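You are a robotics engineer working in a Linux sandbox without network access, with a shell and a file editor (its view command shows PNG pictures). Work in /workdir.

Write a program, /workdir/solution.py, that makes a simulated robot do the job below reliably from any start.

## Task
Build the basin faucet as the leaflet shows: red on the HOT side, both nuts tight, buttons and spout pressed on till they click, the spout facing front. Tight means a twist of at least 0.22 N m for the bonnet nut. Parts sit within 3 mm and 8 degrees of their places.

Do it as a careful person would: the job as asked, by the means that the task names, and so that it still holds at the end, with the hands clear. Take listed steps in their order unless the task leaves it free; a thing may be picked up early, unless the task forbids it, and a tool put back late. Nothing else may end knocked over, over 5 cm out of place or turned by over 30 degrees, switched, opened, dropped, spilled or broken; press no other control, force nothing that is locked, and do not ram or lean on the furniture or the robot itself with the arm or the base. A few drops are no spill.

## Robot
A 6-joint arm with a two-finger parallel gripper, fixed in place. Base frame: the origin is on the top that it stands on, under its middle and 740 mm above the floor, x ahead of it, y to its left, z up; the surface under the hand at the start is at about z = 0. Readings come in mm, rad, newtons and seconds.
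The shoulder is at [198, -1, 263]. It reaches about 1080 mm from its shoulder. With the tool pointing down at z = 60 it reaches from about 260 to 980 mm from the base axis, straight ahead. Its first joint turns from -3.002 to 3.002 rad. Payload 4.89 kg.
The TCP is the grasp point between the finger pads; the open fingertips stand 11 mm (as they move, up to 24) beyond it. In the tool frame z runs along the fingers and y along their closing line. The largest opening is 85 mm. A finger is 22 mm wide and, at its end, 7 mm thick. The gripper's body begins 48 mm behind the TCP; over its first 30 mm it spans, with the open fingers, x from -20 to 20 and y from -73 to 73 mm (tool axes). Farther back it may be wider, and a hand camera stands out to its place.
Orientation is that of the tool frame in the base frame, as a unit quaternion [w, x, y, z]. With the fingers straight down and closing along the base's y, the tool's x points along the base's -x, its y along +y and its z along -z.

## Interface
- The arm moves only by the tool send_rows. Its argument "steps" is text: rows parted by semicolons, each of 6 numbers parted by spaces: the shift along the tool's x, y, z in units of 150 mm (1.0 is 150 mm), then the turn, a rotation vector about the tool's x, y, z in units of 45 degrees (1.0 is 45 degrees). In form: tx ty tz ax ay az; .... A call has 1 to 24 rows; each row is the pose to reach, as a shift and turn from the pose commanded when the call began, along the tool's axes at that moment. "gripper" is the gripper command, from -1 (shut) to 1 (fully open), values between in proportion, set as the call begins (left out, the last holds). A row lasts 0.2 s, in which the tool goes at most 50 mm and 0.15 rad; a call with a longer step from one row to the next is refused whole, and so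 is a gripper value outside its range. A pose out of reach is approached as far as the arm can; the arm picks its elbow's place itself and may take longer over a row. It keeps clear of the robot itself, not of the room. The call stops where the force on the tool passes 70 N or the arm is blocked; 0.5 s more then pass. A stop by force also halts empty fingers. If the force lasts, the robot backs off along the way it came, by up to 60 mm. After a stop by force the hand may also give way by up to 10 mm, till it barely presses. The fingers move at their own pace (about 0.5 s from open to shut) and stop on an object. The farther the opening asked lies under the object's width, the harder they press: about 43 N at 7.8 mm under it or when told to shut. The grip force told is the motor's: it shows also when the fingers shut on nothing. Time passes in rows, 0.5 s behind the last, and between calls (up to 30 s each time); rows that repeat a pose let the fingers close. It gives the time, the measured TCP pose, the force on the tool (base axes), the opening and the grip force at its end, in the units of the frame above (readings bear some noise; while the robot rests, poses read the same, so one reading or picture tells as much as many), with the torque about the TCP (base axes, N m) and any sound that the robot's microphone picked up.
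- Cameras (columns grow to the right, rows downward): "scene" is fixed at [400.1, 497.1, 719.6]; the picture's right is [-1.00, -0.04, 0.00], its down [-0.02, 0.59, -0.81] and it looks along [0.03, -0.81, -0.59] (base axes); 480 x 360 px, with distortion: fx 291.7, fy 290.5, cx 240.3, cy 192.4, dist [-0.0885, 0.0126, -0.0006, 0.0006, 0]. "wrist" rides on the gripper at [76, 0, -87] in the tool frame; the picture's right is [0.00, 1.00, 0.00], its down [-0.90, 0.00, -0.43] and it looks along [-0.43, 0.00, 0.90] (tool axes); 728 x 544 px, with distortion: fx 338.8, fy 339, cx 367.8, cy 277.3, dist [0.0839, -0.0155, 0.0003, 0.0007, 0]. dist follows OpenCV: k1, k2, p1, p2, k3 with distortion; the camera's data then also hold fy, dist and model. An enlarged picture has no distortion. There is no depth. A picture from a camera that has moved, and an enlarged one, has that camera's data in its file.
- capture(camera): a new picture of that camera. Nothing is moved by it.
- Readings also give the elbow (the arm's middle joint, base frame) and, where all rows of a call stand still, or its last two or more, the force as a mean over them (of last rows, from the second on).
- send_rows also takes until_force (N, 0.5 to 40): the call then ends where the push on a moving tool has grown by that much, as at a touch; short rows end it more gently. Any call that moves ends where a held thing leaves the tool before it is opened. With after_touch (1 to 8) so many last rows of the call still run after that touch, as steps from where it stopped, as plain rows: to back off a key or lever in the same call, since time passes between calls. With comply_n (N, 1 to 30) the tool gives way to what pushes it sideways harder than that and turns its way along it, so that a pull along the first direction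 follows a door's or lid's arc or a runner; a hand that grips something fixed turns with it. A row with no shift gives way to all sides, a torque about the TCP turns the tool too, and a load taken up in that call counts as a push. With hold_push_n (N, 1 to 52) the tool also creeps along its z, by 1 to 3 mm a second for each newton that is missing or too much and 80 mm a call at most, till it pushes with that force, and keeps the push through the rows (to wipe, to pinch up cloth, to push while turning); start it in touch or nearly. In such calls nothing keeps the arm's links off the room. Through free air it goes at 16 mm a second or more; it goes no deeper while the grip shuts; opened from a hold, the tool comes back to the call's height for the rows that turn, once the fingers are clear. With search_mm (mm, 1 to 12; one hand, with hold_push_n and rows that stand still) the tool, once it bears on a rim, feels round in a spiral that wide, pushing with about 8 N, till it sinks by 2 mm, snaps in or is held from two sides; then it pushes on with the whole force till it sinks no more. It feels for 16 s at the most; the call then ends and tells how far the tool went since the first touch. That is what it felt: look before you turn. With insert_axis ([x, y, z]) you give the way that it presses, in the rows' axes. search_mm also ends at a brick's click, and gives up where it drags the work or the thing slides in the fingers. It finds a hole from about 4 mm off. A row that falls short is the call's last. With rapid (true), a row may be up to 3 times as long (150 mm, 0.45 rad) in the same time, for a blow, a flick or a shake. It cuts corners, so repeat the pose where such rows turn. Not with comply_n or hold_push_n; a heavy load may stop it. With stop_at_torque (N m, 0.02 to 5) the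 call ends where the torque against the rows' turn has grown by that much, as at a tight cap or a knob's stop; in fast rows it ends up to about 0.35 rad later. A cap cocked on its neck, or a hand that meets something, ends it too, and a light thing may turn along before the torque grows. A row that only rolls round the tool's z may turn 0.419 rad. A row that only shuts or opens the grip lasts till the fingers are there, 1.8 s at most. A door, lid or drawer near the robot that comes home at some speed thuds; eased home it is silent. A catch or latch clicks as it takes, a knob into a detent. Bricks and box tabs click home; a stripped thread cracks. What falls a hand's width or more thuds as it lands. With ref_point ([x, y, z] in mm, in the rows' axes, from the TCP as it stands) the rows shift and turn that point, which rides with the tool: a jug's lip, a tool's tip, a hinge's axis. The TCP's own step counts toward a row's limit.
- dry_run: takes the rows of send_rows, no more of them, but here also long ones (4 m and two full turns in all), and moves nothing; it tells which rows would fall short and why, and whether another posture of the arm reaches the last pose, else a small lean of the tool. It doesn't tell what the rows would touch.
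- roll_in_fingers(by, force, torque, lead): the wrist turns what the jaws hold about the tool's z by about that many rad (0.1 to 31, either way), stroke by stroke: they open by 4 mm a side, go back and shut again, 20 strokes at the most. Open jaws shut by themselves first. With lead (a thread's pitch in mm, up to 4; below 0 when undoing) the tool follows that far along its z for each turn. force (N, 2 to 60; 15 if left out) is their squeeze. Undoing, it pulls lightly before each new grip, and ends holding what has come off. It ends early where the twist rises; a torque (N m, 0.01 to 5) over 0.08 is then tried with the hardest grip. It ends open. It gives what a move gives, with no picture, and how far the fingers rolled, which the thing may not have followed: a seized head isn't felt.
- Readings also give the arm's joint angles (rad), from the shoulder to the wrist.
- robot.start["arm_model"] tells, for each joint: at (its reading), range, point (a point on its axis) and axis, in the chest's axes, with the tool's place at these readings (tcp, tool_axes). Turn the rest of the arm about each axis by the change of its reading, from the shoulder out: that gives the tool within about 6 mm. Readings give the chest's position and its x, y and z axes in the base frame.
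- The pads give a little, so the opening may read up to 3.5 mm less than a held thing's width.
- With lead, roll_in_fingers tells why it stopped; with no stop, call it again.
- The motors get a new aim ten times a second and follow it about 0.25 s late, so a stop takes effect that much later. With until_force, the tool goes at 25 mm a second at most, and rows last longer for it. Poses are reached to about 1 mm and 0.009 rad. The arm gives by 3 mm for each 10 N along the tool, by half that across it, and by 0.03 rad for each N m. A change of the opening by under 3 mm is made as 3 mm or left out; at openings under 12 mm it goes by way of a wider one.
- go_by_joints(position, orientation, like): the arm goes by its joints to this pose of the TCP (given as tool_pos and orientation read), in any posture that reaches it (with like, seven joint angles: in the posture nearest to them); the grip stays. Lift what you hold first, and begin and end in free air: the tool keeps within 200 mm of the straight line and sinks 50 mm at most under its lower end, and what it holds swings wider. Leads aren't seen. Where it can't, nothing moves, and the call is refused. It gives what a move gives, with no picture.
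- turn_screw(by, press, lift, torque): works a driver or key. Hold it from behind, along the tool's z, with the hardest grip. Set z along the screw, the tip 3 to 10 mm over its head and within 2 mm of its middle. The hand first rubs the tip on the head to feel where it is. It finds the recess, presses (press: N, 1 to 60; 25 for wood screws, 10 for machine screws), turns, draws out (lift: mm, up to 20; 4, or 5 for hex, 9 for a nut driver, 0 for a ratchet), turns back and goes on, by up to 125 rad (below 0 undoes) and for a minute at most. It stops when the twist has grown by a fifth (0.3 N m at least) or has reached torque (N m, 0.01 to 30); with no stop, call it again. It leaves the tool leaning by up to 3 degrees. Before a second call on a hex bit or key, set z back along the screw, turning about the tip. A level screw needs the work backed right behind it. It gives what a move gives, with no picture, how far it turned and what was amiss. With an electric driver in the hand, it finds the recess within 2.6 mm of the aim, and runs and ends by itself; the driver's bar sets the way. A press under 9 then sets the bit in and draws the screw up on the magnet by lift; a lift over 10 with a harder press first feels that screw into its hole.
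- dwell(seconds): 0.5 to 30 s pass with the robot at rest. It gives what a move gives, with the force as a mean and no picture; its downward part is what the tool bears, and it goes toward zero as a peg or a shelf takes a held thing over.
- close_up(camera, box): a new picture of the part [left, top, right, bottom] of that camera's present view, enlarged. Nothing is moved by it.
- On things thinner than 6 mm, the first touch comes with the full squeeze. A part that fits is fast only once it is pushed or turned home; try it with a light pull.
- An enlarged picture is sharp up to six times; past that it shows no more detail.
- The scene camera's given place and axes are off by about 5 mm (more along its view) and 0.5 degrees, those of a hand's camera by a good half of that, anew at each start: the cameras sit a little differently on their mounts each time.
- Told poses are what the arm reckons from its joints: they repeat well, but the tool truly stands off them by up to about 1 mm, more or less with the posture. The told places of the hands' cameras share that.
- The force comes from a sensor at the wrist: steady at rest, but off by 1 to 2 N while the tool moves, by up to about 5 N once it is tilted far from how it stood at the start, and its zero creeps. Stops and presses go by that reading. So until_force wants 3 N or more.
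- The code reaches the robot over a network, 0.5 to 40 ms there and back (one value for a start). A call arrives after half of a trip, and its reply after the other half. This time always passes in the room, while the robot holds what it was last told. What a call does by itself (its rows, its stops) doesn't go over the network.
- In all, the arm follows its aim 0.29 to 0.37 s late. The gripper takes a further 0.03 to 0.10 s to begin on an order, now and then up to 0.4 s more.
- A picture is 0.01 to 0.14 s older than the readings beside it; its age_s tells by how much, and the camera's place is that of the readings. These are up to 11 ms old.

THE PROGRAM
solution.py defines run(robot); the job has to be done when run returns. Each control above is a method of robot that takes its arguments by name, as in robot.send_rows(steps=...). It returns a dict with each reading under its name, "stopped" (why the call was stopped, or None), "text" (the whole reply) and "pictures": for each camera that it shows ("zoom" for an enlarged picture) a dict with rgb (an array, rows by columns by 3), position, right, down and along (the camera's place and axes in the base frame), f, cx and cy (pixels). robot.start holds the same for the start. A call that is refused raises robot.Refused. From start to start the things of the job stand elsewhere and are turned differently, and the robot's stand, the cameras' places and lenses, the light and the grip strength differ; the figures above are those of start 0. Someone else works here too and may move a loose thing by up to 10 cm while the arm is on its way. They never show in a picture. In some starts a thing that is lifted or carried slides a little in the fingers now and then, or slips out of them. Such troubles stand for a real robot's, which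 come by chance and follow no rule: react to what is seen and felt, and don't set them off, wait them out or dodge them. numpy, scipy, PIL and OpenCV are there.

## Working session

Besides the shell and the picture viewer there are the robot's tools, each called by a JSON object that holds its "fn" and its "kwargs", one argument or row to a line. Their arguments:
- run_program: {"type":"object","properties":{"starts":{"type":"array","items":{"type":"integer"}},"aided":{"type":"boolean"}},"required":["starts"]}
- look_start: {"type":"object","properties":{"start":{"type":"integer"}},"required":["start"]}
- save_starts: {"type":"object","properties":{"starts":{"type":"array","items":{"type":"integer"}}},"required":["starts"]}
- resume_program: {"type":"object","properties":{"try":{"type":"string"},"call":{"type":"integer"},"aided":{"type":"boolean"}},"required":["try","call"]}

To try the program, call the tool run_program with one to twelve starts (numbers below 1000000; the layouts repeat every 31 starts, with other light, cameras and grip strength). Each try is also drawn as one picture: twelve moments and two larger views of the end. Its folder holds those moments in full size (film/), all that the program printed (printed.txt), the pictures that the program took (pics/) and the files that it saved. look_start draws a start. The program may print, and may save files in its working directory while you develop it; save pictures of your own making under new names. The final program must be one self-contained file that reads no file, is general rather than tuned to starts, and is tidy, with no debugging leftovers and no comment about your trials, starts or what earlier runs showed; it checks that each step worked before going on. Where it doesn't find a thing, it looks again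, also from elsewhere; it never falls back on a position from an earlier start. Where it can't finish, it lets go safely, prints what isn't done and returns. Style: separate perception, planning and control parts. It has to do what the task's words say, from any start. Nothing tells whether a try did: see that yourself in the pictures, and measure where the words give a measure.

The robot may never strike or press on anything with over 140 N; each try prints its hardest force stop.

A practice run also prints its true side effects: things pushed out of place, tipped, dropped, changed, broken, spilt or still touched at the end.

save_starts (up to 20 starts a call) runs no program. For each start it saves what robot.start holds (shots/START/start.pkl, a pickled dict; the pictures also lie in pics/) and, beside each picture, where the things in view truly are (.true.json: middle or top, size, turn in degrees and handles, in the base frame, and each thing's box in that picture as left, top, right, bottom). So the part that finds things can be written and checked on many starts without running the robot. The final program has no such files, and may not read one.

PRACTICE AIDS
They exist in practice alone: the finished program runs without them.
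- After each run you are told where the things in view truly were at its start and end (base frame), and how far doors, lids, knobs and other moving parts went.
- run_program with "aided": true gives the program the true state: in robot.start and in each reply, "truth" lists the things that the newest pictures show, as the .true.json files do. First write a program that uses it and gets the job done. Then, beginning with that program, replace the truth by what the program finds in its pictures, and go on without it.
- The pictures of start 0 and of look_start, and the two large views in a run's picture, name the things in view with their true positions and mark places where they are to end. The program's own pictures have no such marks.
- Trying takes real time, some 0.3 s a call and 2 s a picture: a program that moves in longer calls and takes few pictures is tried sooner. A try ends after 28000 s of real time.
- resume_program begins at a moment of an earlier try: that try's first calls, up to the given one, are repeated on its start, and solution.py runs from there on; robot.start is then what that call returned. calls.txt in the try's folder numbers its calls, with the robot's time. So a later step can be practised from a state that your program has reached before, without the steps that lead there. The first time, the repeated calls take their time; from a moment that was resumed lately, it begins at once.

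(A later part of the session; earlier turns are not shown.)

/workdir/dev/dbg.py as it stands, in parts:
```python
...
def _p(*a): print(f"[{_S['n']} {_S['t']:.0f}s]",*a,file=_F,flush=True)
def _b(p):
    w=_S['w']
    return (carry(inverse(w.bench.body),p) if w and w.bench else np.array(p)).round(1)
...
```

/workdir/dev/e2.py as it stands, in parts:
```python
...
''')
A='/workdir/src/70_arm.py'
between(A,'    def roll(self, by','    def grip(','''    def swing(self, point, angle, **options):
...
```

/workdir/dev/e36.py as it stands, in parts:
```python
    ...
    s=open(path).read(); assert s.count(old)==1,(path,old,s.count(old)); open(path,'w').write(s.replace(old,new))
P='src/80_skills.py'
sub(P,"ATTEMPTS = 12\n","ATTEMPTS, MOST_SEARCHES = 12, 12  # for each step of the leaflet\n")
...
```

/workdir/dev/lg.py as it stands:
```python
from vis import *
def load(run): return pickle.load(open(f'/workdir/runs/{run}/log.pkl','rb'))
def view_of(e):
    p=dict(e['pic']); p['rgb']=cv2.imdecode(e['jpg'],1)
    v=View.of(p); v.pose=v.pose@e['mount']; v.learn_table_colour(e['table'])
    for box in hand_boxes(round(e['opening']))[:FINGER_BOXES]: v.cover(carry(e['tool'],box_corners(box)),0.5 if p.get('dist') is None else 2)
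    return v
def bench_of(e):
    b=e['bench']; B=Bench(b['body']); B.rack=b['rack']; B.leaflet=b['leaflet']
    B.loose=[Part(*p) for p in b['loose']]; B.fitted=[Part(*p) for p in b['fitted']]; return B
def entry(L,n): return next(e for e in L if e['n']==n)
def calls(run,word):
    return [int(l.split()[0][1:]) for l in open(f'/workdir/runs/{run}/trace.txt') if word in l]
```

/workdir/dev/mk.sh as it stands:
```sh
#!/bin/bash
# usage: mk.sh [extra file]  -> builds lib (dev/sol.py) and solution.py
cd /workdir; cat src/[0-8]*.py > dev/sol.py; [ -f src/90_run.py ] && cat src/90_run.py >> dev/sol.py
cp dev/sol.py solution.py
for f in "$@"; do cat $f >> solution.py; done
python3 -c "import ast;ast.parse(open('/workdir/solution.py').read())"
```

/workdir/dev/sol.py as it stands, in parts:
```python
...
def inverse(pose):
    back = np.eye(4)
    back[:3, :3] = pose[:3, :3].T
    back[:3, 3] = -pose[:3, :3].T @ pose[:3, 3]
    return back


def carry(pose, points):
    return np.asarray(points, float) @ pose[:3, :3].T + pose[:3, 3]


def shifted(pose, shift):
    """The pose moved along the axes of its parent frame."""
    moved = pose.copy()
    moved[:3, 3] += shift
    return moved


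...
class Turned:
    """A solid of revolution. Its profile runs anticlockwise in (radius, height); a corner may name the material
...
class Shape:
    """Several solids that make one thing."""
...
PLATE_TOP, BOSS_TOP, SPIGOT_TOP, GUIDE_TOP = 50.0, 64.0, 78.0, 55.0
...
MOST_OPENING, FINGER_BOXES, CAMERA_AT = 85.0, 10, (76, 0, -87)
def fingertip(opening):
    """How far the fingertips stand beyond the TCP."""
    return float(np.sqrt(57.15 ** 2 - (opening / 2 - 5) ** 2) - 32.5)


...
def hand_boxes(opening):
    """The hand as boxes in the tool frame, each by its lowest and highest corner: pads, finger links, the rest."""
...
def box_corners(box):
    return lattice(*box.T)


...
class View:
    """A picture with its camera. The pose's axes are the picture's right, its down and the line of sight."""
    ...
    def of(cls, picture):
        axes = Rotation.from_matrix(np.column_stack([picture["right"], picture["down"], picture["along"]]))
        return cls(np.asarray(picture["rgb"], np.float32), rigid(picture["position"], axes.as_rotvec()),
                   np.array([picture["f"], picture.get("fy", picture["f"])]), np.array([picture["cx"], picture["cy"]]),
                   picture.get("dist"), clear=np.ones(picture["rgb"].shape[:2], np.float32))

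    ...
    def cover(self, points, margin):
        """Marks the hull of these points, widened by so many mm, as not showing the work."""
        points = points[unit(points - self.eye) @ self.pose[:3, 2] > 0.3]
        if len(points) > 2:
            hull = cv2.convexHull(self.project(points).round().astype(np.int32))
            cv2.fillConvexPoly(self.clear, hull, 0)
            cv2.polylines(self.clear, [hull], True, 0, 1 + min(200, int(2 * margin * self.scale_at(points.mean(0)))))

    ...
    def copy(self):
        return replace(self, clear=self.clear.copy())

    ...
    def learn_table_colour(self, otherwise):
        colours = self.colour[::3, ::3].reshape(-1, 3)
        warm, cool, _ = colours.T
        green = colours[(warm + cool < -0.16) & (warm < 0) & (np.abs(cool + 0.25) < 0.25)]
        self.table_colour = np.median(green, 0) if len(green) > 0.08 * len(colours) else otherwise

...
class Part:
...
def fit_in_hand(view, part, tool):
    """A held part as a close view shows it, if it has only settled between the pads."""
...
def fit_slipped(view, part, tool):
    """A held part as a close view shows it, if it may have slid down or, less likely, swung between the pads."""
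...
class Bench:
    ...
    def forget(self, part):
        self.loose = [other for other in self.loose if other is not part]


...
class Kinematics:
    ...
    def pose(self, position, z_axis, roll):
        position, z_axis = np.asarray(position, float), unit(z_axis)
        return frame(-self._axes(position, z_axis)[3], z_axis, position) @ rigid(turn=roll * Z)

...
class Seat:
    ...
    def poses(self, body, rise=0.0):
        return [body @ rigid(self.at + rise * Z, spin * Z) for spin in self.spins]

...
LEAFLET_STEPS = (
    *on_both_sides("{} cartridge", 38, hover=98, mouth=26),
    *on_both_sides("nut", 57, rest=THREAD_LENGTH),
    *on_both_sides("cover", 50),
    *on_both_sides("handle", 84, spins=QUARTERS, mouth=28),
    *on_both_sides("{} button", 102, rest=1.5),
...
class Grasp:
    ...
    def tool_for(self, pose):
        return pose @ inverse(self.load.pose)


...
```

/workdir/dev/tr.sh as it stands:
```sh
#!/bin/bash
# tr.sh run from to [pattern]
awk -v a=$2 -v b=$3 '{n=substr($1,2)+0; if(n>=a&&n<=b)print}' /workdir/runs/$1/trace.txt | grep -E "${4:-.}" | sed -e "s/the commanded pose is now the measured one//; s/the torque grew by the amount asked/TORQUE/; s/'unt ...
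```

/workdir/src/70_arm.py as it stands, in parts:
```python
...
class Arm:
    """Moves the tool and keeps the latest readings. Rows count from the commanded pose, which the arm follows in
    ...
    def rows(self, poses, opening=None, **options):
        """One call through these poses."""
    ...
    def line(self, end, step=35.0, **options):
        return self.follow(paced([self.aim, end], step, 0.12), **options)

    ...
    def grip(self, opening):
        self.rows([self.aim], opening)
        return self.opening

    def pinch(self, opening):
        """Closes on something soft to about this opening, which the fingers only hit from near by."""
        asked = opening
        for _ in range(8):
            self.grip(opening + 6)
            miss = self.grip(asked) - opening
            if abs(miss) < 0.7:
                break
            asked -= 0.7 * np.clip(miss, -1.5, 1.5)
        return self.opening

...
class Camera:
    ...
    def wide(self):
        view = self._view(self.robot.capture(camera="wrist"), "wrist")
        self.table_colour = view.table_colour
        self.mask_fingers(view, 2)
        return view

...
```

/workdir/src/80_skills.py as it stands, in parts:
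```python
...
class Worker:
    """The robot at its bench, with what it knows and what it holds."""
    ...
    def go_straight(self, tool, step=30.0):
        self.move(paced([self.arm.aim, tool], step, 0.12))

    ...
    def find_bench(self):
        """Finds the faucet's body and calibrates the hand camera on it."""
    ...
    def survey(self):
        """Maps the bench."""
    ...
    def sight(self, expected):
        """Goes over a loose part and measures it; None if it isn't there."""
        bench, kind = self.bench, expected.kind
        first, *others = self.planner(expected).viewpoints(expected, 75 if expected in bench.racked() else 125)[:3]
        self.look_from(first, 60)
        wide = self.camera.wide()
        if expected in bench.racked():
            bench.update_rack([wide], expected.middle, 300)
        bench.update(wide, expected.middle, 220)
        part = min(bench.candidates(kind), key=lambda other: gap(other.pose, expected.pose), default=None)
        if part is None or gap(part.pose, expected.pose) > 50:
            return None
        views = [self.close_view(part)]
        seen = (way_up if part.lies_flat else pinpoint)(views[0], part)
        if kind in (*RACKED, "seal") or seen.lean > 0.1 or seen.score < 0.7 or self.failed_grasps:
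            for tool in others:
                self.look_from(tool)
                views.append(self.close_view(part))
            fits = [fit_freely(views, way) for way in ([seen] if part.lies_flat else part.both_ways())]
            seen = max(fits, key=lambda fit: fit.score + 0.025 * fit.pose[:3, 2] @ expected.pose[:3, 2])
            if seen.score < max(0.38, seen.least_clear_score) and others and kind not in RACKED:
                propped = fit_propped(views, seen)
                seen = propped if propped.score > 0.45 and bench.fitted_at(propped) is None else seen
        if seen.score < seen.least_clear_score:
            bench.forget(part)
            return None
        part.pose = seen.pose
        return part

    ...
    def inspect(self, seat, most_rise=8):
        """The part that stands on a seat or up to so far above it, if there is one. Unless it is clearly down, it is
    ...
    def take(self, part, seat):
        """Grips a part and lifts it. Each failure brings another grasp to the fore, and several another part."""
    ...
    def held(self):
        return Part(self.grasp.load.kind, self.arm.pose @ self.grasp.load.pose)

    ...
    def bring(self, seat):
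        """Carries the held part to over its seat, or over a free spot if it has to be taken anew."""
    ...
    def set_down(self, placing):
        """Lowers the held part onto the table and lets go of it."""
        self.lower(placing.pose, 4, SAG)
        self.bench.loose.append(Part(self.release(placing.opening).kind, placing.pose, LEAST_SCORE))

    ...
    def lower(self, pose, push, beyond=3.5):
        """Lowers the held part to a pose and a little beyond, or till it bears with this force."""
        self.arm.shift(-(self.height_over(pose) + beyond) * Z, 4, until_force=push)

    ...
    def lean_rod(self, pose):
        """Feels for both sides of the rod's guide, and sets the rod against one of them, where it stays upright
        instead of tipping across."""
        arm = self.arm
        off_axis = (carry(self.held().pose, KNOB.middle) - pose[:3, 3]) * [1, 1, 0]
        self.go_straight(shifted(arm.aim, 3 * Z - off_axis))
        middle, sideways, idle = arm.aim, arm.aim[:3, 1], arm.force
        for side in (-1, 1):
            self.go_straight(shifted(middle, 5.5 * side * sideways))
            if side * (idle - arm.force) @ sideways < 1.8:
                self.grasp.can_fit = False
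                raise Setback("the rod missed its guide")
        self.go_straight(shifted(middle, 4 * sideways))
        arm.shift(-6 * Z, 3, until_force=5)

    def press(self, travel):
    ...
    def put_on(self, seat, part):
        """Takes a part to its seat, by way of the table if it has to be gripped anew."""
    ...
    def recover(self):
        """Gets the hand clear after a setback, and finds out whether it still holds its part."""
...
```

{"fn": "run_program", "kwargs": {
  "starts": [236,247,225,215,165,166],
  "aided": true
}}

```text
start 236: the program ran to its end; ended at 409 s after 191 calls; force stops 0; side effects: none; picture: runs/073_start236/film.png
truly, at the start (base frame, mm): valve cartridge middle [538.0, -409.0, 37.0], turned 109.0 degrees; trim cover middle [132.0, -292.0, 17.0], turned 145.0 degrees; cross handle middle [102.0, -386.0, 9.0], turned 52.0 degrees; valve cartridge middle [766.0, -450.0, 37.0], turned -45.0 degrees; trim cover middle [266.0, -263.0, 17.0], turned -156.0 degrees; cross handle middle [338.0, -393.0, 9.0], turned -121.0 degrees; spout seal middle [670.0, -205.0, 5.0], turned -67.0 degrees; lift rod middle [747.0, -328.0, 63.0], turned -179.0 degrees; bonnet nut middle [612.0, -109.0, 7.0], turned -36.0 degrees; index button middle [178.0, -451.0, 8.0], turned 145.0 degrees; bonnet nut middle [683.0, -141.0, 7.0], turned 110.0 degrees; index button middle [236.0, -456.0, 8.0], turned 154.0 degrees; swan spout middle [694.0, -370.0, 98.0], turned 1.0 degrees; leaflet middle [493.0, -588.0, 133.0], turned 176.0 degrees
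truly, at the end (base frame, mm): valve cartridge middle [561.0, -460.0, 11.0], turned -42.0 degrees; trim cover middle [132.0, -292.0, 17.0], turned 145.0 degrees; cross handle middle [102.0, -386.0, 9.0], turned 52.0 degrees; valve cartridge middle [766.0, -450.0, 37.0], turned -45.0 degrees; trim cover middle [266.0, -263.0, 17.0], turned -156.0 degrees; cross handle middle [338.0, -393.0, 9.0], turned -121.0 degrees; spout seal middle [450.0, -254.0, 55.0], turned -88.0 degrees; lift rod middle [448.0, -277.0, 87.0], turned 11.0 degrees; bonnet nut middle [612.0, -109.0, 7.0], turned -36.0 degrees; index button middle [178.0, -451.0, 8.0], turned 145.0 degrees; bonnet nut middle [683.0, -141.0, 7.0], turned 110.0 degrees; index button middle [236.0, -456.0, 8.0], turned 154.0 degrees; swan spout middle [450.0, -215.0, 137.0], turned -180.0 degrees; leaflet middle [493.0, -588.0, 133.0], turned 176.0 degrees
lift rod: (injected)
lift rod: the rod slid in the fingers

start 247: the program ran to its end; ended at 329 s after 153 calls; force stops 0; side effects: none; picture: runs/073_start247/film.png
truly, at the start (base frame, mm): valve cartridge middle [771.0, -297.0, 37.0], turned 78.0 degrees; trim cover middle [202.0, -513.0, 17.0], turned 132.0 degrees; cross handle middle [484.0, -434.0, 9.0], turned 15.0 degrees; valve cartridge middle [886.0, -204.0, 37.0], turned 74.0 degrees; trim cover middle [594.0, -381.0, 17.0], turned 108.0 degrees; cross handle middle [336.0, -439.0, 9.0], turned 81.0 degrees; spout seal middle [591.0, -115.0, 5.0], turned -66.0 degrees; lift rod middle [848.0, -391.0, 63.0], turned 166.0 degrees; bonnet nut middle [707.0, -148.0, 7.0], turned -151.0 degrees; index button middle [393.0, -317.0, 8.0], turned -151.0 degrees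; bonnet nut middle [830.0, -301.0, 7.0], turned 4.0 degrees; index button middle [512.0, -349.0, 8.0], turned 113.0 degrees; swan spout middle [786.0, -419.0, 98.0], turned -14.0 degrees
truly, at the end (base frame, mm): valve cartridge middle [771.0, -297.0, 37.0], turned 78.0 degrees; trim cover middle [202.0, -513.0, 17.0], turned 132.0 degrees; cross handle middle [484.0, -434.0, 9.0], turned 15.0 degrees; valve cartridge middle [886.0, -204.0, 37.0], turned 74.0 degrees; trim cover middle [594.0, -381.0, 17.0], turned 108.0 degrees; cross handle middle [336.0, -439.0, 9.0], turned 81.0 degrees; spout seal middle [550.0, -254.0, 55.0], turned -83.0 degrees; lift rod middle [548.0, -277.0, 87.0], turned 105.0 degrees; bonnet nut middle [707.0, -148.0, 7.0], turned -151.0 degrees; index button middle [393.0, -317.0, 8.0], turned -151.0 degrees; bonnet nut middle [830.0, -301.0, 7.0], turned 4.0 degrees; index button middle [512.0, -349.0, 8.0], turned 113.0 degrees; swan spout middle [550.0, -215.0, 137.0], turned 180.0 degrees; leaflet middle [550.0, -592.0, 133.0], turned -179.0 degrees
lift rod: (injected)

start 225: the program ran to its end; ended at 382 s after 188 calls; force stops 0; side effects: none; picture: runs/073_start225/film.png
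truly, at the start (base frame, mm): valve cartridge middle [766.0, -272.0, 37.0], turned 109.0 degrees; trim cover middle [493.0, -368.0, 17.0], turned -147.0 degrees; cross handle middle [270.0, -317.0, 9.0], turned 70.0 degrees; valve cartridge middle [686.0, -245.0, 37.0], turned 114.0 degrees; trim cover middle [283.0, -150.0, 17.0], turned 168.0 degrees; spout seal middle [951.0, -238.0, 5.0], turned 52.0 degrees; lift rod middle [714.0, -340.0, 63.0], turned 180.0 degrees; bonnet nut middle [557.0, -96.0, 7.0], turned -153.0 degrees; index button middle [183.0, -327.0, 8.0], turned 169.0 degrees; bonnet nut middle [621.0, -113.0, 7.0], turned -159.0 degrees; index button middle [373.0, -432.0, 8.0], turned 64.0 degrees; swan spout middle [660.0, -382.0, 98.0], turned 0.0 degrees; leaflet middle [534.0, -591.0, 133.0], turned -179.0 degrees
truly, at the end (base frame, mm): valve cartridge middle [766.0, -272.0, 37.0], turned 109.0 degrees; trim cover middle [493.0, -368.0, 17.0], turned -147.0 degrees; cross handle middle [270.0, -317.0, 9.0], turned 70.0 degrees; valve cartridge middle [686.0, -245.0, 37.0], turned 114.0 degrees; trim cover middle [283.0, -150.0, 17.0], turned 168.0 degrees; cross handle middle [120.0, -355.0, 9.0], turned -165.0 degrees; spout seal middle [450.0, -254.0, 55.0], turned 83.0 degrees; lift rod middle [448.0, -277.0, 87.0], turned 26.0 degrees; bonnet nut middle [557.0, -96.0, 7.0], turned -153.0 degrees; index button middle [183.0, -327.0, 8.0], turned 169.0 degrees; bonnet nut middle [621.0, -113.0, 7.0], turned -159.0 degrees; index button middle [373.0, -432.0, 8.0], turned 64.0 degrees; swan spout middle [450.0, -215.0, 137.0], turned 180.0 degrees; leaflet middle [534.0, -591.0, 133.0], turned -179.0 degrees
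spout seal: the arm stopped on its way (stopped in row 5: the held thing left the tool; the commanded pose is now the measured one)
lift rod: (injected)

start 215: the program ran to its end; ended at 464 s after 215 calls; force stops 0; side effects: none; picture: runs/073_start215/film.png
truly, at the start (base frame, mm): valve cartridge middle [727.0, -194.0, 37.0], turned -6.0 degrees; trim cover middle [455.0, -371.0, 17.0], turned 102.0 degrees; cross handle middle [145.0, -267.0, 9.0], turned 1.0 degrees; valve cartridge middle [583.0, -315.0, 37.0], turned 141.0 degrees; trim cover middle [250.0, -148.0, 17.0], turned 143.0 degrees; cross handle middle [512.0, -119.0, 9.0], turned -14.0 degrees; spout seal middle [929.0, -232.0, 5.0], turned 60.0 degrees; lift rod middle [755.0, -349.0, 63.0], turned -158.0 degrees; bonnet nut middle [625.0, -160.0, 7.0], turned -142.0 degrees; index button middle [191.0, -406.0, 8.0], turned 7.0 degrees; bonnet nut middle [700.0, -133.0, 7.0], turned -168.0 degrees; index button middle [303.0, -350.0, 8.0], turned -28.0 degrees; swan spout middle [721.0, -408.0, 98.0], turned 22.0 degrees; leaflet middle [419.0, -570.0, 133.0], turned 176.0 degrees
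truly, at the end (base frame, mm): valve cartridge middle [727.0, -194.0, 37.0], turned -6.0 degrees; trim cover middle [455.0, -371.0, 17.0], turned 102.0 degrees; cross handle middle [145.0, -267.0, 9.0], turned 1.0 degrees; valve cartridge middle [583.0, -315.0, 37.0], turned 141.0 degrees; trim cover middle [250.0, -148.0, 17.0], turned 143.0 degrees; cross handle middle [512.0, -119.0, 9.0], turned -14.0 degrees; spout seal middle [450.0, -254.0, 55.0], turned 30.0 degrees; lift rod middle [448.0, -278.0, 87.0], turned -86.0 degrees; bonnet nut middle [625.0, -160.0, 7.0], turned -142.0 degrees; index button middle [191.0, -406.0, 8.0], turned 7.0 degrees; bonnet nut middle [700.0, -133.0, 7.0], turned -168.0 degrees; index button middle [303.0, -350.0, 8.0], turned -28.0 degrees; swan spout middle [450.0, -215.0, 137.0], turned -180.0 degrees; leaflet middle [419.0, -570.0, 133.0], turned 176.0 degrees
lift rod: (injected)
lift rod: there was no room to take the rod

start 165: the program ran to its end; ended at 314 s after 156 calls; force stops 0; side effects: none; picture: runs/073_start165/film.png
truly, at the start (base frame, mm): valve cartridge middle [871.0, -124.0, 37.0], turned 95.0 degrees; trim cover middle [507.0, -422.0, 17.0], turned 76.0 degrees; cross handle middle [116.0, -282.0, 9.0], turned -60.0 degrees; valve cartridge middle [756.0, -91.0, 37.0], turned -156.0 degrees; trim cover middle [252.0, -297.0, 17.0], turned 20.0 degrees; cross handle middle [360.0, -232.0, 9.0], turned -8.0 degrees; spout seal middle [916.0, -510.0, 5.0], turned -126.0 degrees; lift rod middle [766.0, -326.0, 63.0], turned 166.0 degrees; bonnet nut middle [655.0, -131.0, 7.0], turned -148.0 degrees; index button middle [192.0, -269.0, 8.0], turned 71.0 degrees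; bonnet nut middle [832.0, -210.0, 7.0], turned 177.0 degrees; index button middle [421.0, -410.0, 8.0], turned -128.0 degrees; swan spout middle [704.0, -353.0, 98.0], turned -14.0 degrees
truly, at the end (base frame, mm): valve cartridge middle [871.0, -124.0, 37.0], turned 95.0 degrees; trim cover middle [507.0, -422.0, 17.0], turned 76.0 degrees; cross handle middle [116.0, -282.0, 9.0], turned -60.0 degrees; valve cartridge middle [756.0, -91.0, 37.0], turned -156.0 degrees; trim cover middle [252.0, -297.0, 17.0], turned 20.0 degrees; cross handle middle [360.0, -232.0, 9.0], turned -8.0 degrees; spout seal middle [550.0, -254.0, 55.0], turned -113.0 degrees; lift rod middle [548.0, -278.0, 87.0], turned -64.0 degrees; bonnet nut middle [655.0, -131.0, 7.0], turned -148.0 degrees; index button middle [192.0, -269.0, 8.0], turned 71.0 degrees; bonnet nut middle [832.0, -210.0, 7.0], turned 177.0 degrees; index button middle [421.0, -410.0, 8.0], turned -128.0 degrees; swan spout middle [550.0, -215.0, 137.0], turned 180.0 degrees; valve rack middle [791.0, -331.0, 22.0], turned 166.0 degrees; leaflet middle [441.0, -604.0, 133.0], turned 178.0 degrees
lift rod: (injected)

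start 166: the program ran to its end; ended at 1303 s after 458 calls; force stops 0; side effects: none; picture: runs/073_start166/film.png
truly, at the start (base frame, mm): valve cartridge middle [886.0, -199.0, 37.0], turned -108.0 degrees; trim cover middle [638.0, -140.0, 17.0], turned 114.0 degrees; cross handle middle [489.0, -171.0, 9.0], turned 81.0 degrees; valve cartridge middle [686.0, -332.0, 37.0], turned 161.0 degrees; trim cover middle [594.0, -398.0, 17.0], turned 66.0 degrees; cross handle middle [384.0, -147.0, 9.0], turned -44.0 degrees; spout seal middle [740.0, -268.0, 5.0], turned -31.0 degrees; lift rod middle [849.0, -340.0, 63.0], turned 173.0 degrees; bonnet nut middle [724.0, -196.0, 7.0], turned 174.0 degrees; bonnet nut middle [803.0, -242.0, 7.0], turned 139.0 degrees; index button middle [388.0, -433.0, 8.0], turned -46.0 degrees; swan spout middle [791.0, -374.0, 98.0], turned -7.0 degrees; leaflet middle [473.0, -611.0, 133.0], turned 180.0 degrees
truly, at the end (base frame, mm): valve cartridge middle [886.0, -199.0, 37.0], turned -108.0 degrees; trim cover middle [638.0, -140.0, 17.0], turned 114.0 degrees; cross handle middle [489.0, -171.0, 9.0], turned 81.0 degrees; valve cartridge middle [686.0, -332.0, 37.0], turned 161.0 degrees; trim cover middle [594.0, -398.0, 17.0], turned 66.0 degrees; cross handle middle [384.0, -147.0, 9.0], turned -44.0 degrees; spout seal middle [630.0, -491.0, 12.0], turned -94.0 degrees; lift rod middle [849.0, -340.0, 63.0], turned 173.0 degrees; bonnet nut middle [724.0, -196.0, 7.0], turned 174.0 degrees; bonnet nut middle [803.0, -242.0, 7.0], turned 139.0 degrees; swan spout middle [791.0, -374.0, 98.0], turned -7.0 degrees; leaflet middle [473.0, -611.0, 133.0], turned 180.0 degrees; valve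 rack middle [876.0, -343.0, 22.0], turned 173.0 degrees
spout seal: the seal slipped out of the fingers
spout seal: there was no room to take the seal
spout seal: there was no room to take the seal
spout seal: there was no room to take the seal
spout seal: there was no room to take the seal
spout seal: no seal was seen clearly
spout seal: no seal was seen clearly
FAILED the spout seal couldn't be built in
```

```bash
cd /workdir; grep -H "MEAS" runs/073*/trace.txt | sed 's/runs.073_start//; s/.trace.txt//' | cut -c1-220; W=190 dev/tr.sh 073_start166 20 140 | grep -v "part_on_axis" | head -90
```

```text
165:[51 103s] MEAS spigot-exp [-0.13 -0.15] q0.71 ring-spigot [0.4  0.06] ring in hand [ 8.24 -1.02 27.92] load [ 8.09 -0.8  27.92] pose-aim [0.07 0.17 0.1 ]
165:[144 293s] MEAS rod tilt 36 side [ 8.7 -5.   0. ] -5.5:-2.7 -8:-3.4 -10:-3.8 0:+1.2 5.5:+2.2 8:+3.6 10:+8.8 0:-1.5
215:[45 99s] MEAS spigot-exp [-0.37  0.  ] q0.68 ring-spigot [ 1.25 -0.08] ring in hand [ 0.48 -0.02 26.88] load [ 0.34  0.04 26.87] pose-aim [ 0.65 -0.07  0.61]
215:[202 442s] MEAS rod tilt 45 side [ 8.7 -5.   0.1] -5.5:-2.8 -8:-3.4 -10:-6.2 0:+1.8 5.5:+2.1 8:+2.5 10:+5.5 0:-2.5
225:[84 164s] MEAS spigot-exp [-0.56  0.45] q0.66 ring-spigot [ 0.41 -0.45] ring in hand [-0.15  0.28 26.24] load [-0.23  0.25 26.23] pose-aim [-0.29 -0.01 -0.08]
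225:[176 361s] MEAS rod tilt 54 side [ 8.7 -5.   0. ] -5.5:-1.6 -8:-7.0 -10:-14.7 0:+1.0 5.5:+2.3 8:+5.5 10:+14.9 0:-0.2
236:[48 99s] MEAS spigot-exp [-0.1   0.02] q0.75 ring-spigot [-0.77 -0.08] ring in hand [-0.06 -0.56 26.51] load [ 0.31 -0.4  26.5 ] pose-aim [-0.39  0.04  0.49]
236:[179 388s] MEAS rod tilt 54 side [ 8.6 -5.   0. ] -5.5:-1.2 -8:-3.9 -10:-8.2 0:+0.4 5.5:+1.6 8:+7.7 10:+12.9 0:+0.2
247:[46 94s] MEAS spigot-exp [-0.47  0.38] q0.79 ring-spigot [0.36 0.26] ring in hand [ 0.2   0.15 26.51] load [ 0.24 -0.35 26.5 ] pose-aim [ 0.01  0.08 -0.09]
247:[141 309s] MEAS rod tilt 44 side [ 8.6 -5.   0. ] -5.5:-3.2 -8:-3.4 -10:-3.8 0:+1.8 5.5:+1.5 8:+4.5 10:+9.6 0:-2.3
[21 39s] truth [(' spout', (-239.9, 113.6), 18.0, 3, -7.0)]
[23 43s] part_on_rack -> spout@[-245.9 74.6 21.8] lean0.7 q0.49 (7.2s)
[23 43s] part_on_rack -> rod@[-302. 79.5 3.8] lean2.5 q0.51 
[23 43s] bench handle[ 61 -90]0.80, handle[ 165 -114]0.75, nut[-176 -64]0.70, blue ca[-137 71]0.60, blue bu[162 173]0.58, cover[ -89 -121]0.58, seal[-190 8]0.57, red but[281 166]0.50
[23 43s] bench handle[ 167 -113]0.77, handle[ 62 -89]0.76, nut[-174 -64]0.75, nut[-253 -18]0.73, seal[-190 8]0.57, blue ca[-135 71]0.57, cover[ -87 -121]0.53, red car[-336 -61]0.47, rod[-300
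[23 43s] bench nut[-253 -18]0.78, seal[-188 9]0.74, handle[ 167 -113]0.69, handle[ 62 -89]0.68, blue bu[164 174]0.68, nut[-174 -64]0.68, blue ca[-135 72]0.57, cover[-43 138]0.56, cover[ -87 
[23 43s] bench blue bu[163 173]0.73, nut[-253 -18]0.70, red but[281 166]0.70, seal[-188 9]0.67, handle[ 167 -113]0.62, handle[ 62 -89]0.62, nut[-174 -64]0.61, cover[-44 137]0.56, blue ca[-13
[25 66s] truth [('t seal', (-189.2, 7.4), 0.0, 0, -31.0)]
[25 66s] bench seal[-190 9]0.79, nut[-254 -17]0.79, nut[-174 -63]0.78, blue ca[-136 73]0.70, cover[-43 139]0.68, red car[-337 -60]0.63, cover[ -87 -121]0.38, rod[-300 80]0.30, spout[-242 112
[26 66s] truth [('t seal', (-189.2, 7.4), 0.0, 0, -31.0)]
[26 66s] pinpoint -> seal@[-189.9 9.2 0. ] lean0.0 q0.99 
[28 70s] truth [('t seal', (-189.2, 7.4), 0.0, 0, -31.0)]
[30 75s] truth [('t seal', (-189.2, 7.4), 0.0, 0, -31.0)]
[30 75s] fit_freely -> seal@[-189.4 8.8 1.7] lean0.0 q0.98 
[30 75s] grasps seal@[-189.4 8.8 1.7] lean0.0 q0.79 spout seal -> [Grasp(c1.0 o43 w25 fit1 tilt0 [ 0. -0. 26.36]), Grasp(c1.0 o43 w25 fit1 tilt0 [ 0. 0. 26.36]), Grasp(c1.0 o43 w25 fit1 tilt
[33 81s] truth [('t seal', (-189.2, 7.4), 0.0, 0, -31.0)]
[33 81s] pinpoint -> seal@[-189.2 8.9 1.7] lean0.0 q0.99 
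[34 83s] send 2 [-189.6 9. 60.6] j6 -1.871 F [-0.2, -0.7, 0.2] Mz 0.01 w 43.2 g 0.1 
[35 85s] send 8 {uf: 6} [-189.7 8.9 27.5] j6 -1.871 F [-0.3, 0.0, 0.7] Mz 0.02 w 43.2 g 0.2 
[36 86s] send 1 {g: -0.32} [-189.6 8.8 28.3] j6 -1.871 F [-0.5, 0.1, -0.1] Mz 0.01 w 29.2 g 0.1 
[37 87s] send 1 {g: -0.46} [-189.6 8.8 28. ] j6 -1.871 F [-0.2, 0.1, -0.2] Mz 0.01 w 21.6 g 2.0 
[38 88s] send 1 {g: -0.32} [-189.7 8.8 27.9] j6 -1.871 F [-0.3, 0.4, -0.3] Mz 0.02 w 28.3 g 0.0 
[39 90s] send 1 {g: -0.44} [-189.7 8.8 27.9] j6 -1.871 F [-0.3, 0.2, -0.2] Mz 0.01 w 24.1 g 1.2 
[40 91s] send 1 {g: -0.32} [-189.7 8.8 27.8] j6 -1.871 F [-0.4, 0.1, -0.2] Mz 0.02 w 29.2 g 0.1 
[41 92s] send 1 {g: -0.47} [-189.1 8.9 27.9] j6 -1.871 F [-0.5, -0.4, -0.1] Mz 0.0 w 21.6 g 2.1 
[42 93s] send 1 {g: -0.32} [-189.1 8.8 27.8] j6 -1.871 F [-0.4, -0.3, -0.2] Mz 0.0 w 29.2 g 0.0 
[43 94s] send 1 {g: -0.45} [-189.1 8.8 27.8] j6 -1.871 F [-0.7, -0.3, 0.0] Mz 0.0 w 24.1 g 1.8 
[44 96s] send 1 {g: -0.32} [-189.1 8.8 27.8] j6 -1.871 F [-0.5, 0.0, -0.5] Mz 0.0 w 28.9 g 0.0 
[45 97s] send 1 {g: -0.47} [-189.1 8.8 27.9] j6 -1.871 F [-0.5, -0.2, -0.1] Mz 0.0 w 21.2 g 2.4 
[46 98s] send 1 {g: -0.32} [-189.1 8.8 27.8] j6 -1.871 F [-0.4, -0.3, -0.1] Mz 0.01 w 29.2 g 0.1 
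[47 99s] send 1 {g: -0.44} [-189.1 8.8 27.8] j6 -1.871 F [-0.8, -0.5, -0.2] Mz 0.01 w 24.1 g 0.1 
[48 100s] send 1 {g: -0.32} [-189.2 8.8 27.8] j6 -1.871 F [-0.6, -0.1, -0.3] Mz 0.0 w 29.2 g 0.0 
[49 101s] send 1 {g: -0.46} [-189.2 8.8 27.9] j6 -1.871 F [-0.6, -0.2, 0.2] Mz 0.0 w 21.6 g 2.2 
[50 102s] send 1 {g: -0.32} [-189.2 8.8 27.9] j6 -1.871 F [-0.7, 0.0, -0.2] Mz 0.0 w 29.2 g 0.1 
[51 104s] send 1 {g: -0.44} [-189.2 8.8 27.9] j6 -1.871 F [-0.7, -0.2, 0.1] Mz 0.0 w 24.1 g 2.1 
[51 104s] pinch <<run_path>.Arm object at 0x7f3362a62f90> 22.80 -> 24.10 
[52 104s] truth [('t seal', (-189.2, 7.4), 0.0, 0, -30.0)]
[52 104s] fit_in_hand -> seal@[-188.8 9.3 1.7] lean0.1 q0.92 
[52 104s] fit_slipped -> seal@[-189.1 8.4 0.3] lean0.4 q0.91 
[52 104s] check_load 3.50 -> True 
[55 109s] fit_in_hand -> seal@[ 1.1 -5.4 145.4] lean0.2 q0.02 
[55 109s] fit_slipped -> seal@[ 3.2 -1.5 136.2] lean6.8 q0.06 
[55 109s] SETBACK the seal slipped out of the fingers
[65 132s] inspect spout seal 30 -> None (1.8s)
[67 135s] bench blue bu[162 173]0.75, nut[-255 -18]0.75, nut[-174 -63]0.70, handle[ 165 -113]0.69, red but[281 164]0.65, blue ca[-136 73]0.63, cover[-43 139]0.61, handle[ 61 -89]0.56, cover[
[69 142s] odd [('t seal', (-78.7, 230.2), [-3.0, 28.0], 90, -94.0)]
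[69 142s] bench seal[-80 232]0.74 L90, handle[ 165 -113]0.71, blue bu[162 173]0.67, nut[-255 -18]0.67, nut[-174 -63]0.63, handle[ 61 -89]0.59, red but[281 164]0.58, cover[-45 138]0.57, blue 
[69 142s] search seal [ 551.27 -255.16 134. ] -> None (8.1s)
[71 150s] truth [('t seal', (-78.7, 230.2), -3.0, 90, -94.0)]
[71 150s] odd [('t seal', (-78.7, 230.2), [-3.0, 28.0], 90, -94.0)]
[71 150s] bench seal[-79 232]0.70 L90, cover[-44 139]0.56, blue ca[-136 73]0.51, spout[-242 112]0.21
[72 150s] truth [('t seal', (-78.7, 230.2), -3.0, 90, -94.0)]
[72 150s] pinpoint -> seal@[-83.9 231.3 12.3] lean90.0 q0.96 
[74 155s] truth [('t seal', (-78.7, 230.2), -3.0, 90, -94.0)]
[76 160s] truth [('t seal', (-78.7, 230.2), -3.0, 90, -94.0)]
[76 160s] fit_freely -> seal@[-83.4 231.6 14. ] lean90.1 q0.90 
[76 160s] grasps seal@[-83.4 231.6 14. ] lean90.1 q0.70 spout seal -> [] 
[76 160s] drag seal@[-83.4 231.6 14. ] lean90.1 q0.35 -> [, [-1. 0.06 0. ]] 
[78 169s] send 16 {uf: 4} [-82.2 232.1 45.7] j6 0.422 F [-1.5, 0.4, 2.1] Mz 0.0 w 0.0 g 25.4 stopped in row 16: touch
[79 173s] send 16 {'hold_push_n': 5} [-50. 230.8 29.6] j6 0.389 F [0.1, -0.3, -0.6] Mz 0.0 w 0.0 g 25.5 
[80 175s] drag_clear seal@[-83.4 231.6 14. ] lean90.1 q0.35 -> None 
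[80 175s] SETBACK there was no room to take the seal
[91 201s] inspect spout seal 30 -> None (1.7s)
[93 205s] truth [('t seal', (-78.7, 230.2), -3.0, 90, -94.0)]
[93 205s] odd [('t seal', (-78.7, 230.2), [-3.0, 27.0], 90, -94.0)]
[93 205s] bench seal[-79 231]0.66 L90, cover[-44 139]0.50, blue ca[-136 73]0.46, spout[-242 112]0.19
[94 205s] truth [('t seal', (-78.7, 230.2), -3.0, 90, -94.0)]
[94 205s] pinpoint -> seal@[-83.2 231. 12.3] lean90.0 q0.98 
[96 209s] truth [('t seal', (-78.7, 230.2), -3.0, 90, -94.0)]
[98 212s] truth [('t seal', (-78.7, 230.2), -3.0, 90, -94.0)]
[98 212s] fit_freely -> seal@[-83.4 231.3 13.8] lean90.2 q0.90 
[98 212s] grasps seal@[-83.4 231.3 13.8] lean90.2 q0.66 spout seal -> [] 
[98 212s] drag seal@[-83.4 231.3 13.8] lean90.2 q0.33 -> [, [-1. 0.06 0. ]] 
[100 222s] send 16 {uf: 4} [-83.3 231.6 45.8] j6 0.419 F [-0.6, -0.2, 1.6] Mz 0.01 w 0.0 g 26.8 stopped in row 16: touch
[101 226s] send 16 {'hold_push_n': 5} [-50.9 229.9 29.6] j6 0.386 F [0.0, -0.9, -1.2] Mz 0.01 w 0.0 g 26.6 
[102 228s] drag_clear seal@[-83.4 231.3 13.8] lean90.2 q0.33 -> None 
[102 228s] SETBACK there was no room to take the seal
[113 254s] inspect spout seal 30 -> None (1.7s)
[115 257s] truth [('t seal', (-78.7, 230.2), -3.0, 90, -94.0)]
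[115 257s] odd [('t seal', (-78.7, 230.2), [-3.0, 27.0], 90, -94.0)]
[115 257s] bench seal[-79 230]0.65 L90, cover[-46 145]0.47 L180, blue ca[-136 73]0.41, spout[-242 112]0.17
[116 257s] truth [('t seal', (-78.7, 230.2), -3.0, 90, -94.0)]
[116 257s] pinpoint -> seal@[-83.1 230.7 12.3] lean90.0 q0.98 
[118 262s] truth [('t seal', (-78.7, 230.2), -3.0, 90, -94.0)]
[120 265s] truth [('t seal', (-78.7, 230.2), -3.0, 90, -94.0)]
[120 265s] fit_freely -> seal@[-83.3 231.2 14. ] lean90.3 q0.93 
[120 265s] grasps seal@[-83.3 231.2 14. ] lean90.3 q0.65 spout seal -> [] 
[120 265s] drag seal@[-83.3 231.2 14. ] lean90.3 q0.32 -> [, [-1. 0.06 0. ]] 
[122 276s] send 16 {uf: 4} [-82.5 231.5 45.5] j6 0.422 F [0.4, -1.0, 0.9] Mz 0.01 w 0.0 g 23.4 stopped in row 16: touch
[123 279s] send 16 {'hold_push_n': 5} [-50.6 229.8 29.3] j6 0.391 F [0.6, -0.3, 0.0] Mz 0.0 w 0.0 g 23.5 
```

```bash
cd /workdir; cp dev/clean_070.py solution.py; cat dev/vis.py | head -30; sed -n 1,45p src/20_view.py; grep -n "seal" dev/e[0-9]*.py | grep -i "lower\|insert\|rest=" | cut -c1-200
```

```text
import sys,pickle,time,json,glob; sys.path.insert(0,'/workdir/dev')
from sol import *
np.set_printoptions(suppress=True,linewidth=200,precision=3)
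def toolpose(r):
    w,x,y,z=r['orientation']; return rigid(r['tool_pos'],Rotation.from_quat([x,y,z,w]).as_rotvec())
def draw(view,items,gain=1.0):
    m=np.ascontiguousarray(np.clip(view.rgb*gain*(0.5+0.5*view.clear[...,None]),0,255).astype(np.uint8)[:,:,::-1])
    for it in items:
        shape,pose=it[:2]; col=it[2] if len(it)>2 else (255,0,255)
        _,px,_=drawn_outline(view,shape,pose)
        for p in px: cv2.circle(m,tuple(np.round(p*16).astype(int)),10,col,-1,cv2.LINE_AA,4)
    return m
def grid(ims,cols,out='/workdir/v/a.png'):
    h=max(m.shape[0] for m in ims); w=max(m.shape[1] for m in ims)
    ims=[np.pad(m,((0,h-m.shape[0]+2),(0,w-m.shape[1]+2),(0,0))) for m in ims]
    while len(ims)%cols: ims.append(ims[0]*0)
    cv2.imwrite(out,np.vstack([np.hstack(ims[r:r+cols]) for r in range(0,len(ims),cols)]))
def label(m,t): cv2.putText(m,t,(2,12),0,0.42,(0,0,0),3);cv2.putText(m,t,(2,12),0,0.42,(0,255,255),1); return m
DEF=np.array([-0.13,-0.26,4.9])
# =====================================================================================================================
# Perception: pictures
# =====================================================================================================================

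DIRECTIONS = 12


@dataclass
class View:
    """A picture with its camera. The pose's axes are the picture's right, its down and the line of sight."""
    rgb: np.ndarray
    pose: np.ndarray
    focal: np.ndarray
    centre: np.ndarray
    distortion: np.ndarray = None
    table_colour: np.ndarray = None
    clear: np.ndarray = None

    @classmethod
    def of(cls, picture):
        axes = Rotation.from_matrix(np.column_stack([picture["right"], picture["down"], picture["along"]]))
        return cls(np.asarray(picture["rgb"], np.float32), rigid(picture["position"], axes.as_rotvec()),
                   np.array([picture["f"], picture.get("fy", picture["f"])]), np.array([picture["cx"], picture["cy"]]),
                   picture.get("dist"), clear=np.ones(picture["rgb"].shape[:2], np.float32))

    @property
    def eye(self):
        return self.pose[:3, 3]

    def project(self, points, camera=None):
        camera = self.pose if camera is None else camera
        local = (np.asarray(points, float) - camera[:3, 3]) @ camera[:3, :3]
        flat = local[..., :2] / np.maximum(local[..., 2:], 1e-3)
        if self.distortion is not None:
            k1, k2, p1, p2, k3 = self.distortion
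            x, y = np.clip(flat[..., 0], -2, 2), np.clip(flat[..., 1], -2, 2)
            r2 = np.minimum(x * x + y * y, 2.4)
            flat = flat * (1 + r2 * (k1 + r2 * (k2 + r2 * k3)))[..., None] + np.stack(
                [2 * p1 * x * y + p2 * (r2 + 2 * x * x), 2 * p2 * x * y + p1 * (r2 + 2 * y * y)], -1)
        return np.clip(flat * self.focal + self.centre, -1e4, 1e4)

    def rays(self, pixels):
        pixels = np.asarray(pixels, float).reshape(-1, 2)
        flat = (pixels - self.centre) / self.focal
        if self.distortion is not None:
```

```bash
cd /workdir/dev; cat > t45.py <<'E'
from lg import *
import json
L=load('073_start247'); e=entry(L,46); body=e['bench']['body']
on_tool=inverse(e['tool'])@View.of({**e['pic'],'rgb':cv2.imdecode(e['jpg'],1)}).pose
for n,z in ((378,None),(382,None)):
    p=json.load(open(f'/workdir/runs/070_start247/pics/{n}_zoom.json')); p['rgb']=cv2.imread(f'/workdir/runs/070_start247/pics/{n}_zoom.png')[...,::-1].copy()
    v=View.of(p); tool=v.pose@inverse(on_tool); v.pose=v.pose@e['mount']; v.learn_table_colour(e['table'])
    for box in hand_boxes(23)[:FINGER_BOXES]: v.cover(carry(tool,box_corners(box)),0.5)
    part=Part('seal',tool@e['load'][1])
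    s=fit_in_hand(v,part,tool); sl=fit_slipped(v,part,tool)
    print(n,'tool',carry(inverse(body),tool[:3,3]).round(2),tool[:3,3].round(1),'y axis',tool[:3,1].round(2),'fit',carry(inverse(tool),s.pose[:3,3]).round(2),round(s.score,2),'slid',carry(inverse(tool),sl.pose[:3,3]).round(2),round(sl.score,2))
print('body',body[:3,3],carry(body,(0,-6,78)))
E
python3 t45.py; grep -h "calib\|reading_offset" ../runs/073_start247/trace.txt
```

```text
378 tool [ -41.6  -144.32   27.71] [ 591.  -116.2   27.6] y axis [0.97 0.26 0.  ] fit [ 0.18 -0.06 26.51] 0.8 slid [-2.21  0.32 29.86] 0.81
382 tool [  0.08  -6.07 171.72] [ 549.2 -254.3  171.7] y axis [0.27 0.96 0.  ] fit [ 1.26 -0.13 26.51] 0.72 slid [-2.31  0.52 31.64] 0.93
body [ 549.173 -260.458    0.004] [ 549.222 -254.398   77.999]
[15 27s] calib 0.125 [-3.51  0.9  -0.15] [-6.24 -0.67 -7.32] [ 549.17 -260.46    0.  ] [   0.78    1.21 3139.95]
[15 27s] reading_offset  -> [-0.43 -0.4   0.  ] 
```

```bash
cd /workdir; for f in $(ls -d runs/0*/ | awk -F_ '!s[$1]++'); do [ -f $f/solution.py ] && echo "$(basename $f) $(grep -h 'Seat("spout seal"' $f/solution.py | sed 's/.*50)//') | $(grep -h '^SEAL_GRIP' $f/solution.py) | $(grep -h '"seal": (Band' $f/solution.py | sed 's/.*Band//') | $(grep -A2 -h 'if seat.kind == "seal":' $f/solution.py | grep -m1 'lower' | tr -s ' ')"; done | awk '{k=$0; sub(/^[^ ]* /,"",k); if(k!=p)print; p=k}' | cut -c1-200; grep -c "rub_seal_on" runs/*/trace.txt | grep -v ":0" | tr '\n' ' '
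```

```text
004_start7  |  |  | 
016_start7 ), |  | ((0, 0, 5), 25, 2.8),), | 
017_start1 , rest=5), | SEAL_GRIP = 22.5 | ((0, 0, 5), 25, 2.8),), | 
018_start0 , rest=5), | SEAL_GRIP = 23.0 | ((0, 0, 5), 25, 2.8),), |  return self.lower(pose, 5, 0)
028_start25 , rest=17), | SEAL_GRIP = 22.8 | ((0, 0, 5), 25, 2.8),), |  return self.lower(pose, 12, 0)
058_start191 , rest=17), | SEAL_GRIP = 22.8 | ((0, 0, 5), 25, 2.8),), |  self.lower(pose, 12, 0)
059_start150 , rest=17), | SEAL_GRIP = 22.8 | ((0, 0, 5), 25, 2.8),), |  return self.lower(pose, 12, 0)
063_start217  |  |  | 
065_start224 , rest=17), | SEAL_GRIP = 22.8 | ((0, 0, 5), 25, 2.8),), |  return self.lower(pose, 12, 0)
072_start247  |  |  | 
073_start165 , rest=17), | SEAL_GRIP = 22.8 | ((0, 0, 5), 25, 2.8),), |  return self.lower(pose, 12, 0)
runs/039_start115/trace.txt:2 runs/039_start94/trace.txt:1 runs/044_start142/trace.txt:1 runs/045_start142/trace.txt:1 runs/046_start151/trace.txt:1 runs/046_start156/trace.txt:1 runs/046_start157/trace.txt:1 runs/046_start159/trace.txt:1 runs/049_start166/trace.txt:1 runs/049_start167/trace.txt:1 runs/049_start170/trace.txt:1 runs/050_start165/trace.txt:1 runs/051_start177/trace.txt:1 runs/051_start184/trace.txt:1 runs/052_start187/trace.txt:1 runs/052_start188/trace.txt:1 runs/052_start198/trace.txt:1 runs/062_start215/trace.txt:1 runs/069_start160/trace.txt:1 runs/069_start166/trace.txt:1 
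```

```bash
cd /workdir; cat > dev/e37.py <<'E'
def sub(path, old, new):
    s=open(path).read(); assert s.count(old)==1,(path,old,s.count(old)); open(path,'w').write(s.replace(old,new))
P='src/80_skills.py'
sub(P,'''        middle, sideways, idle = arm.aim, arm.aim[:3, 1], arm.force
        for side in (-1, 1):
            self.go_straight(shifted(middle, 5.5 * side * sideways))
            if side * (idle - arm.force) @ sideways < 1.8:
                self.grasp.can_fit = False
''','''        middle, sideways, idle = arm.aim, arm.aim[:3, 1], arm.force
        for way in (-sideways, sideways):
            for reach in (5.5, 7.5, 9.5):
                self.go_straight(shifted(middle, reach * way))
                if (idle - arm.force) @ way > 1.8:
                    break
            else:
                self.grasp.can_fit = False
''')
sub(P,'''            bench.forget(part)
            return None
        part.pose = seen.pose''','''            bench.forget(part)
            bench.passed_over.append(part)
            return None
        part.pose = seen.pose''')
sub('src/70_arm.py','''        """Closes on something soft to about this opening, which the fingers only hit from near by."""
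        asked = opening
        for _ in range(8):
            self.grip(opening + 6)
            miss = self.grip(asked) - opening
            if abs(miss) < 0.7:
                break
            asked -= 0.7 * np.clip(miss, -1.5, 1.5)
''','''        """Closes on something soft to about this opening, which the fingers only hit from near by and not every time.
        If they keep missing it, a little less will do."""
        asked = opening
        for attempt in range(16):
            self.grip(opening + (6, 4.5, 7.5)[attempt % 3])
            miss = self.grip(asked) - opening
            if -0.7 - 0.2 * max(0, attempt - 5) < miss < 0.7:
                break
            asked -= 0.4 * np.clip(miss, -1.5, 1.5)
''')
E
python3 dev/e37.py
cat > dev/x_seal.py <<'E'

import random as _rnd
SP=Shape(Turned((0,62,"brass"),(7.5,62),(7.5,SPIGOT_TOP-1.2),(6.3,SPIGOT_TOP),(0,SPIGOT_TOP)),spacing=0.7)
_X={'v':None,'probe':True}
_pin=Arm.pinch
def _pinch(self,opening):
    if _X['probe']:
        _X['probe']=False; a=self.aim; z0=self.pose[2,3]
        self.line(shifted(a,-8*Z),1,until_force=4); self.rows([self.aim]*2)
        _p('MEAS table: planned z',round(z0,1),'tips above table when shut',round(z0-(self.pose[2,3])-(fingertip(23)-fingertip(self.opening)),1),'F',self.force[2])
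        self.line(a,2)
    return _pin(self,opening)
Arm.pinch=_pinch
def _state(w):
    w.camera.wide()
    t=[t for t in _S['truth'] if 'seal' in t['name']]
    if not t: return 'hidden'
    c=_b(t[0]['centre']); d=np.hypot(c[0],c[1]+6)
    return 'HOME' if d<2.5 and c[2]<57.5 else f"on(z{c[2]:.0f},d{d:.0f},t{t[0]['tilt']})" if d<6.5 else f"OFF(z{c[2]:.0f},d{d:.0f})"
def _insert(self,seat,pose):
    arm=self.arm; (var,dx,dy)=_X['v']
    off=dx*arm.aim[:3,0]+dy*arm.aim[:3,1]; off[2]=0
    top=shifted(pose,(SPIGOT_TOP-pose[2,3])*Z+off)
    self.go_straight(self.grasp.tool_for(shifted(top,8*Z)),10)
    err=(self.held().pose[:3,3]-top[:3,3])@arm.aim[:3,:3]
    _X['err']=f"w{arm.opening} err{err[0]:+.1f},{err[1]:+.1f}"
    if var=='A': self.lower(pose,12,0)
    else:
        self.lower(top,5,{'B':0.5,'C':2.5}[var])
        arm.grip(28)
Worker.insert=_insert
def _run(robot):
    R=_rnd.Random(int(abs(robot.start['tool_pos'][0])*10)+SEED)
    w=Worker(robot); w.find_bench(); w.survey(); seat=LEAFLET_STEPS[10]
    w.bench.fitted+=[Part(s.kind,s.poses(w.bench.body)[0]) for s in LEAFLET_STEPS[:10]]
    part=None; bad=0
    for i in range(N):
        _X['v']=(VARS[i%len(VARS)],R.choice(DX),R.choice(DY))
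        try:
            if bad: w.recover()
            if part is not None:
                w.take(part,seat); w.grasp.can_fit=False; w.set_down(w.bring(seat))
            part=None; w.failed_grasps=0
            w.put_on(seat,None); out=[_state(w)]
            for remedy in (w.rub_seal_on,partial(w.push_seal_down,seat))*2:
                if out[-1].startswith('on'): remedy(); w.arm.grip(43); out.append(_state(w))
            _p('MEAS',*_X['v'],_X['err'],*out)
            if out[-1].startswith('OFF'): w.recover()
            else: part=Part('seal',seat.poses(w.bench.body)[0])
        except Setback as e:
            _p('MEAS setback',e); bad+=1; w.recover()
            part=w.inspect(seat,30) if w.grasp is None else None
            if bad>3 or w.searches>0: break
E
cat > /tmp/f.py <<'E'

SEED=1; N=9; VARS='ABC'; DX=(0,0,1,-1); DY=(1.0,-1.0,1.6,-1.6,2.2,-2.2)
E
dev/mk.sh /tmp/f.py dev/dbg.py dev/x_seal.py
```

```text
(no output)
```

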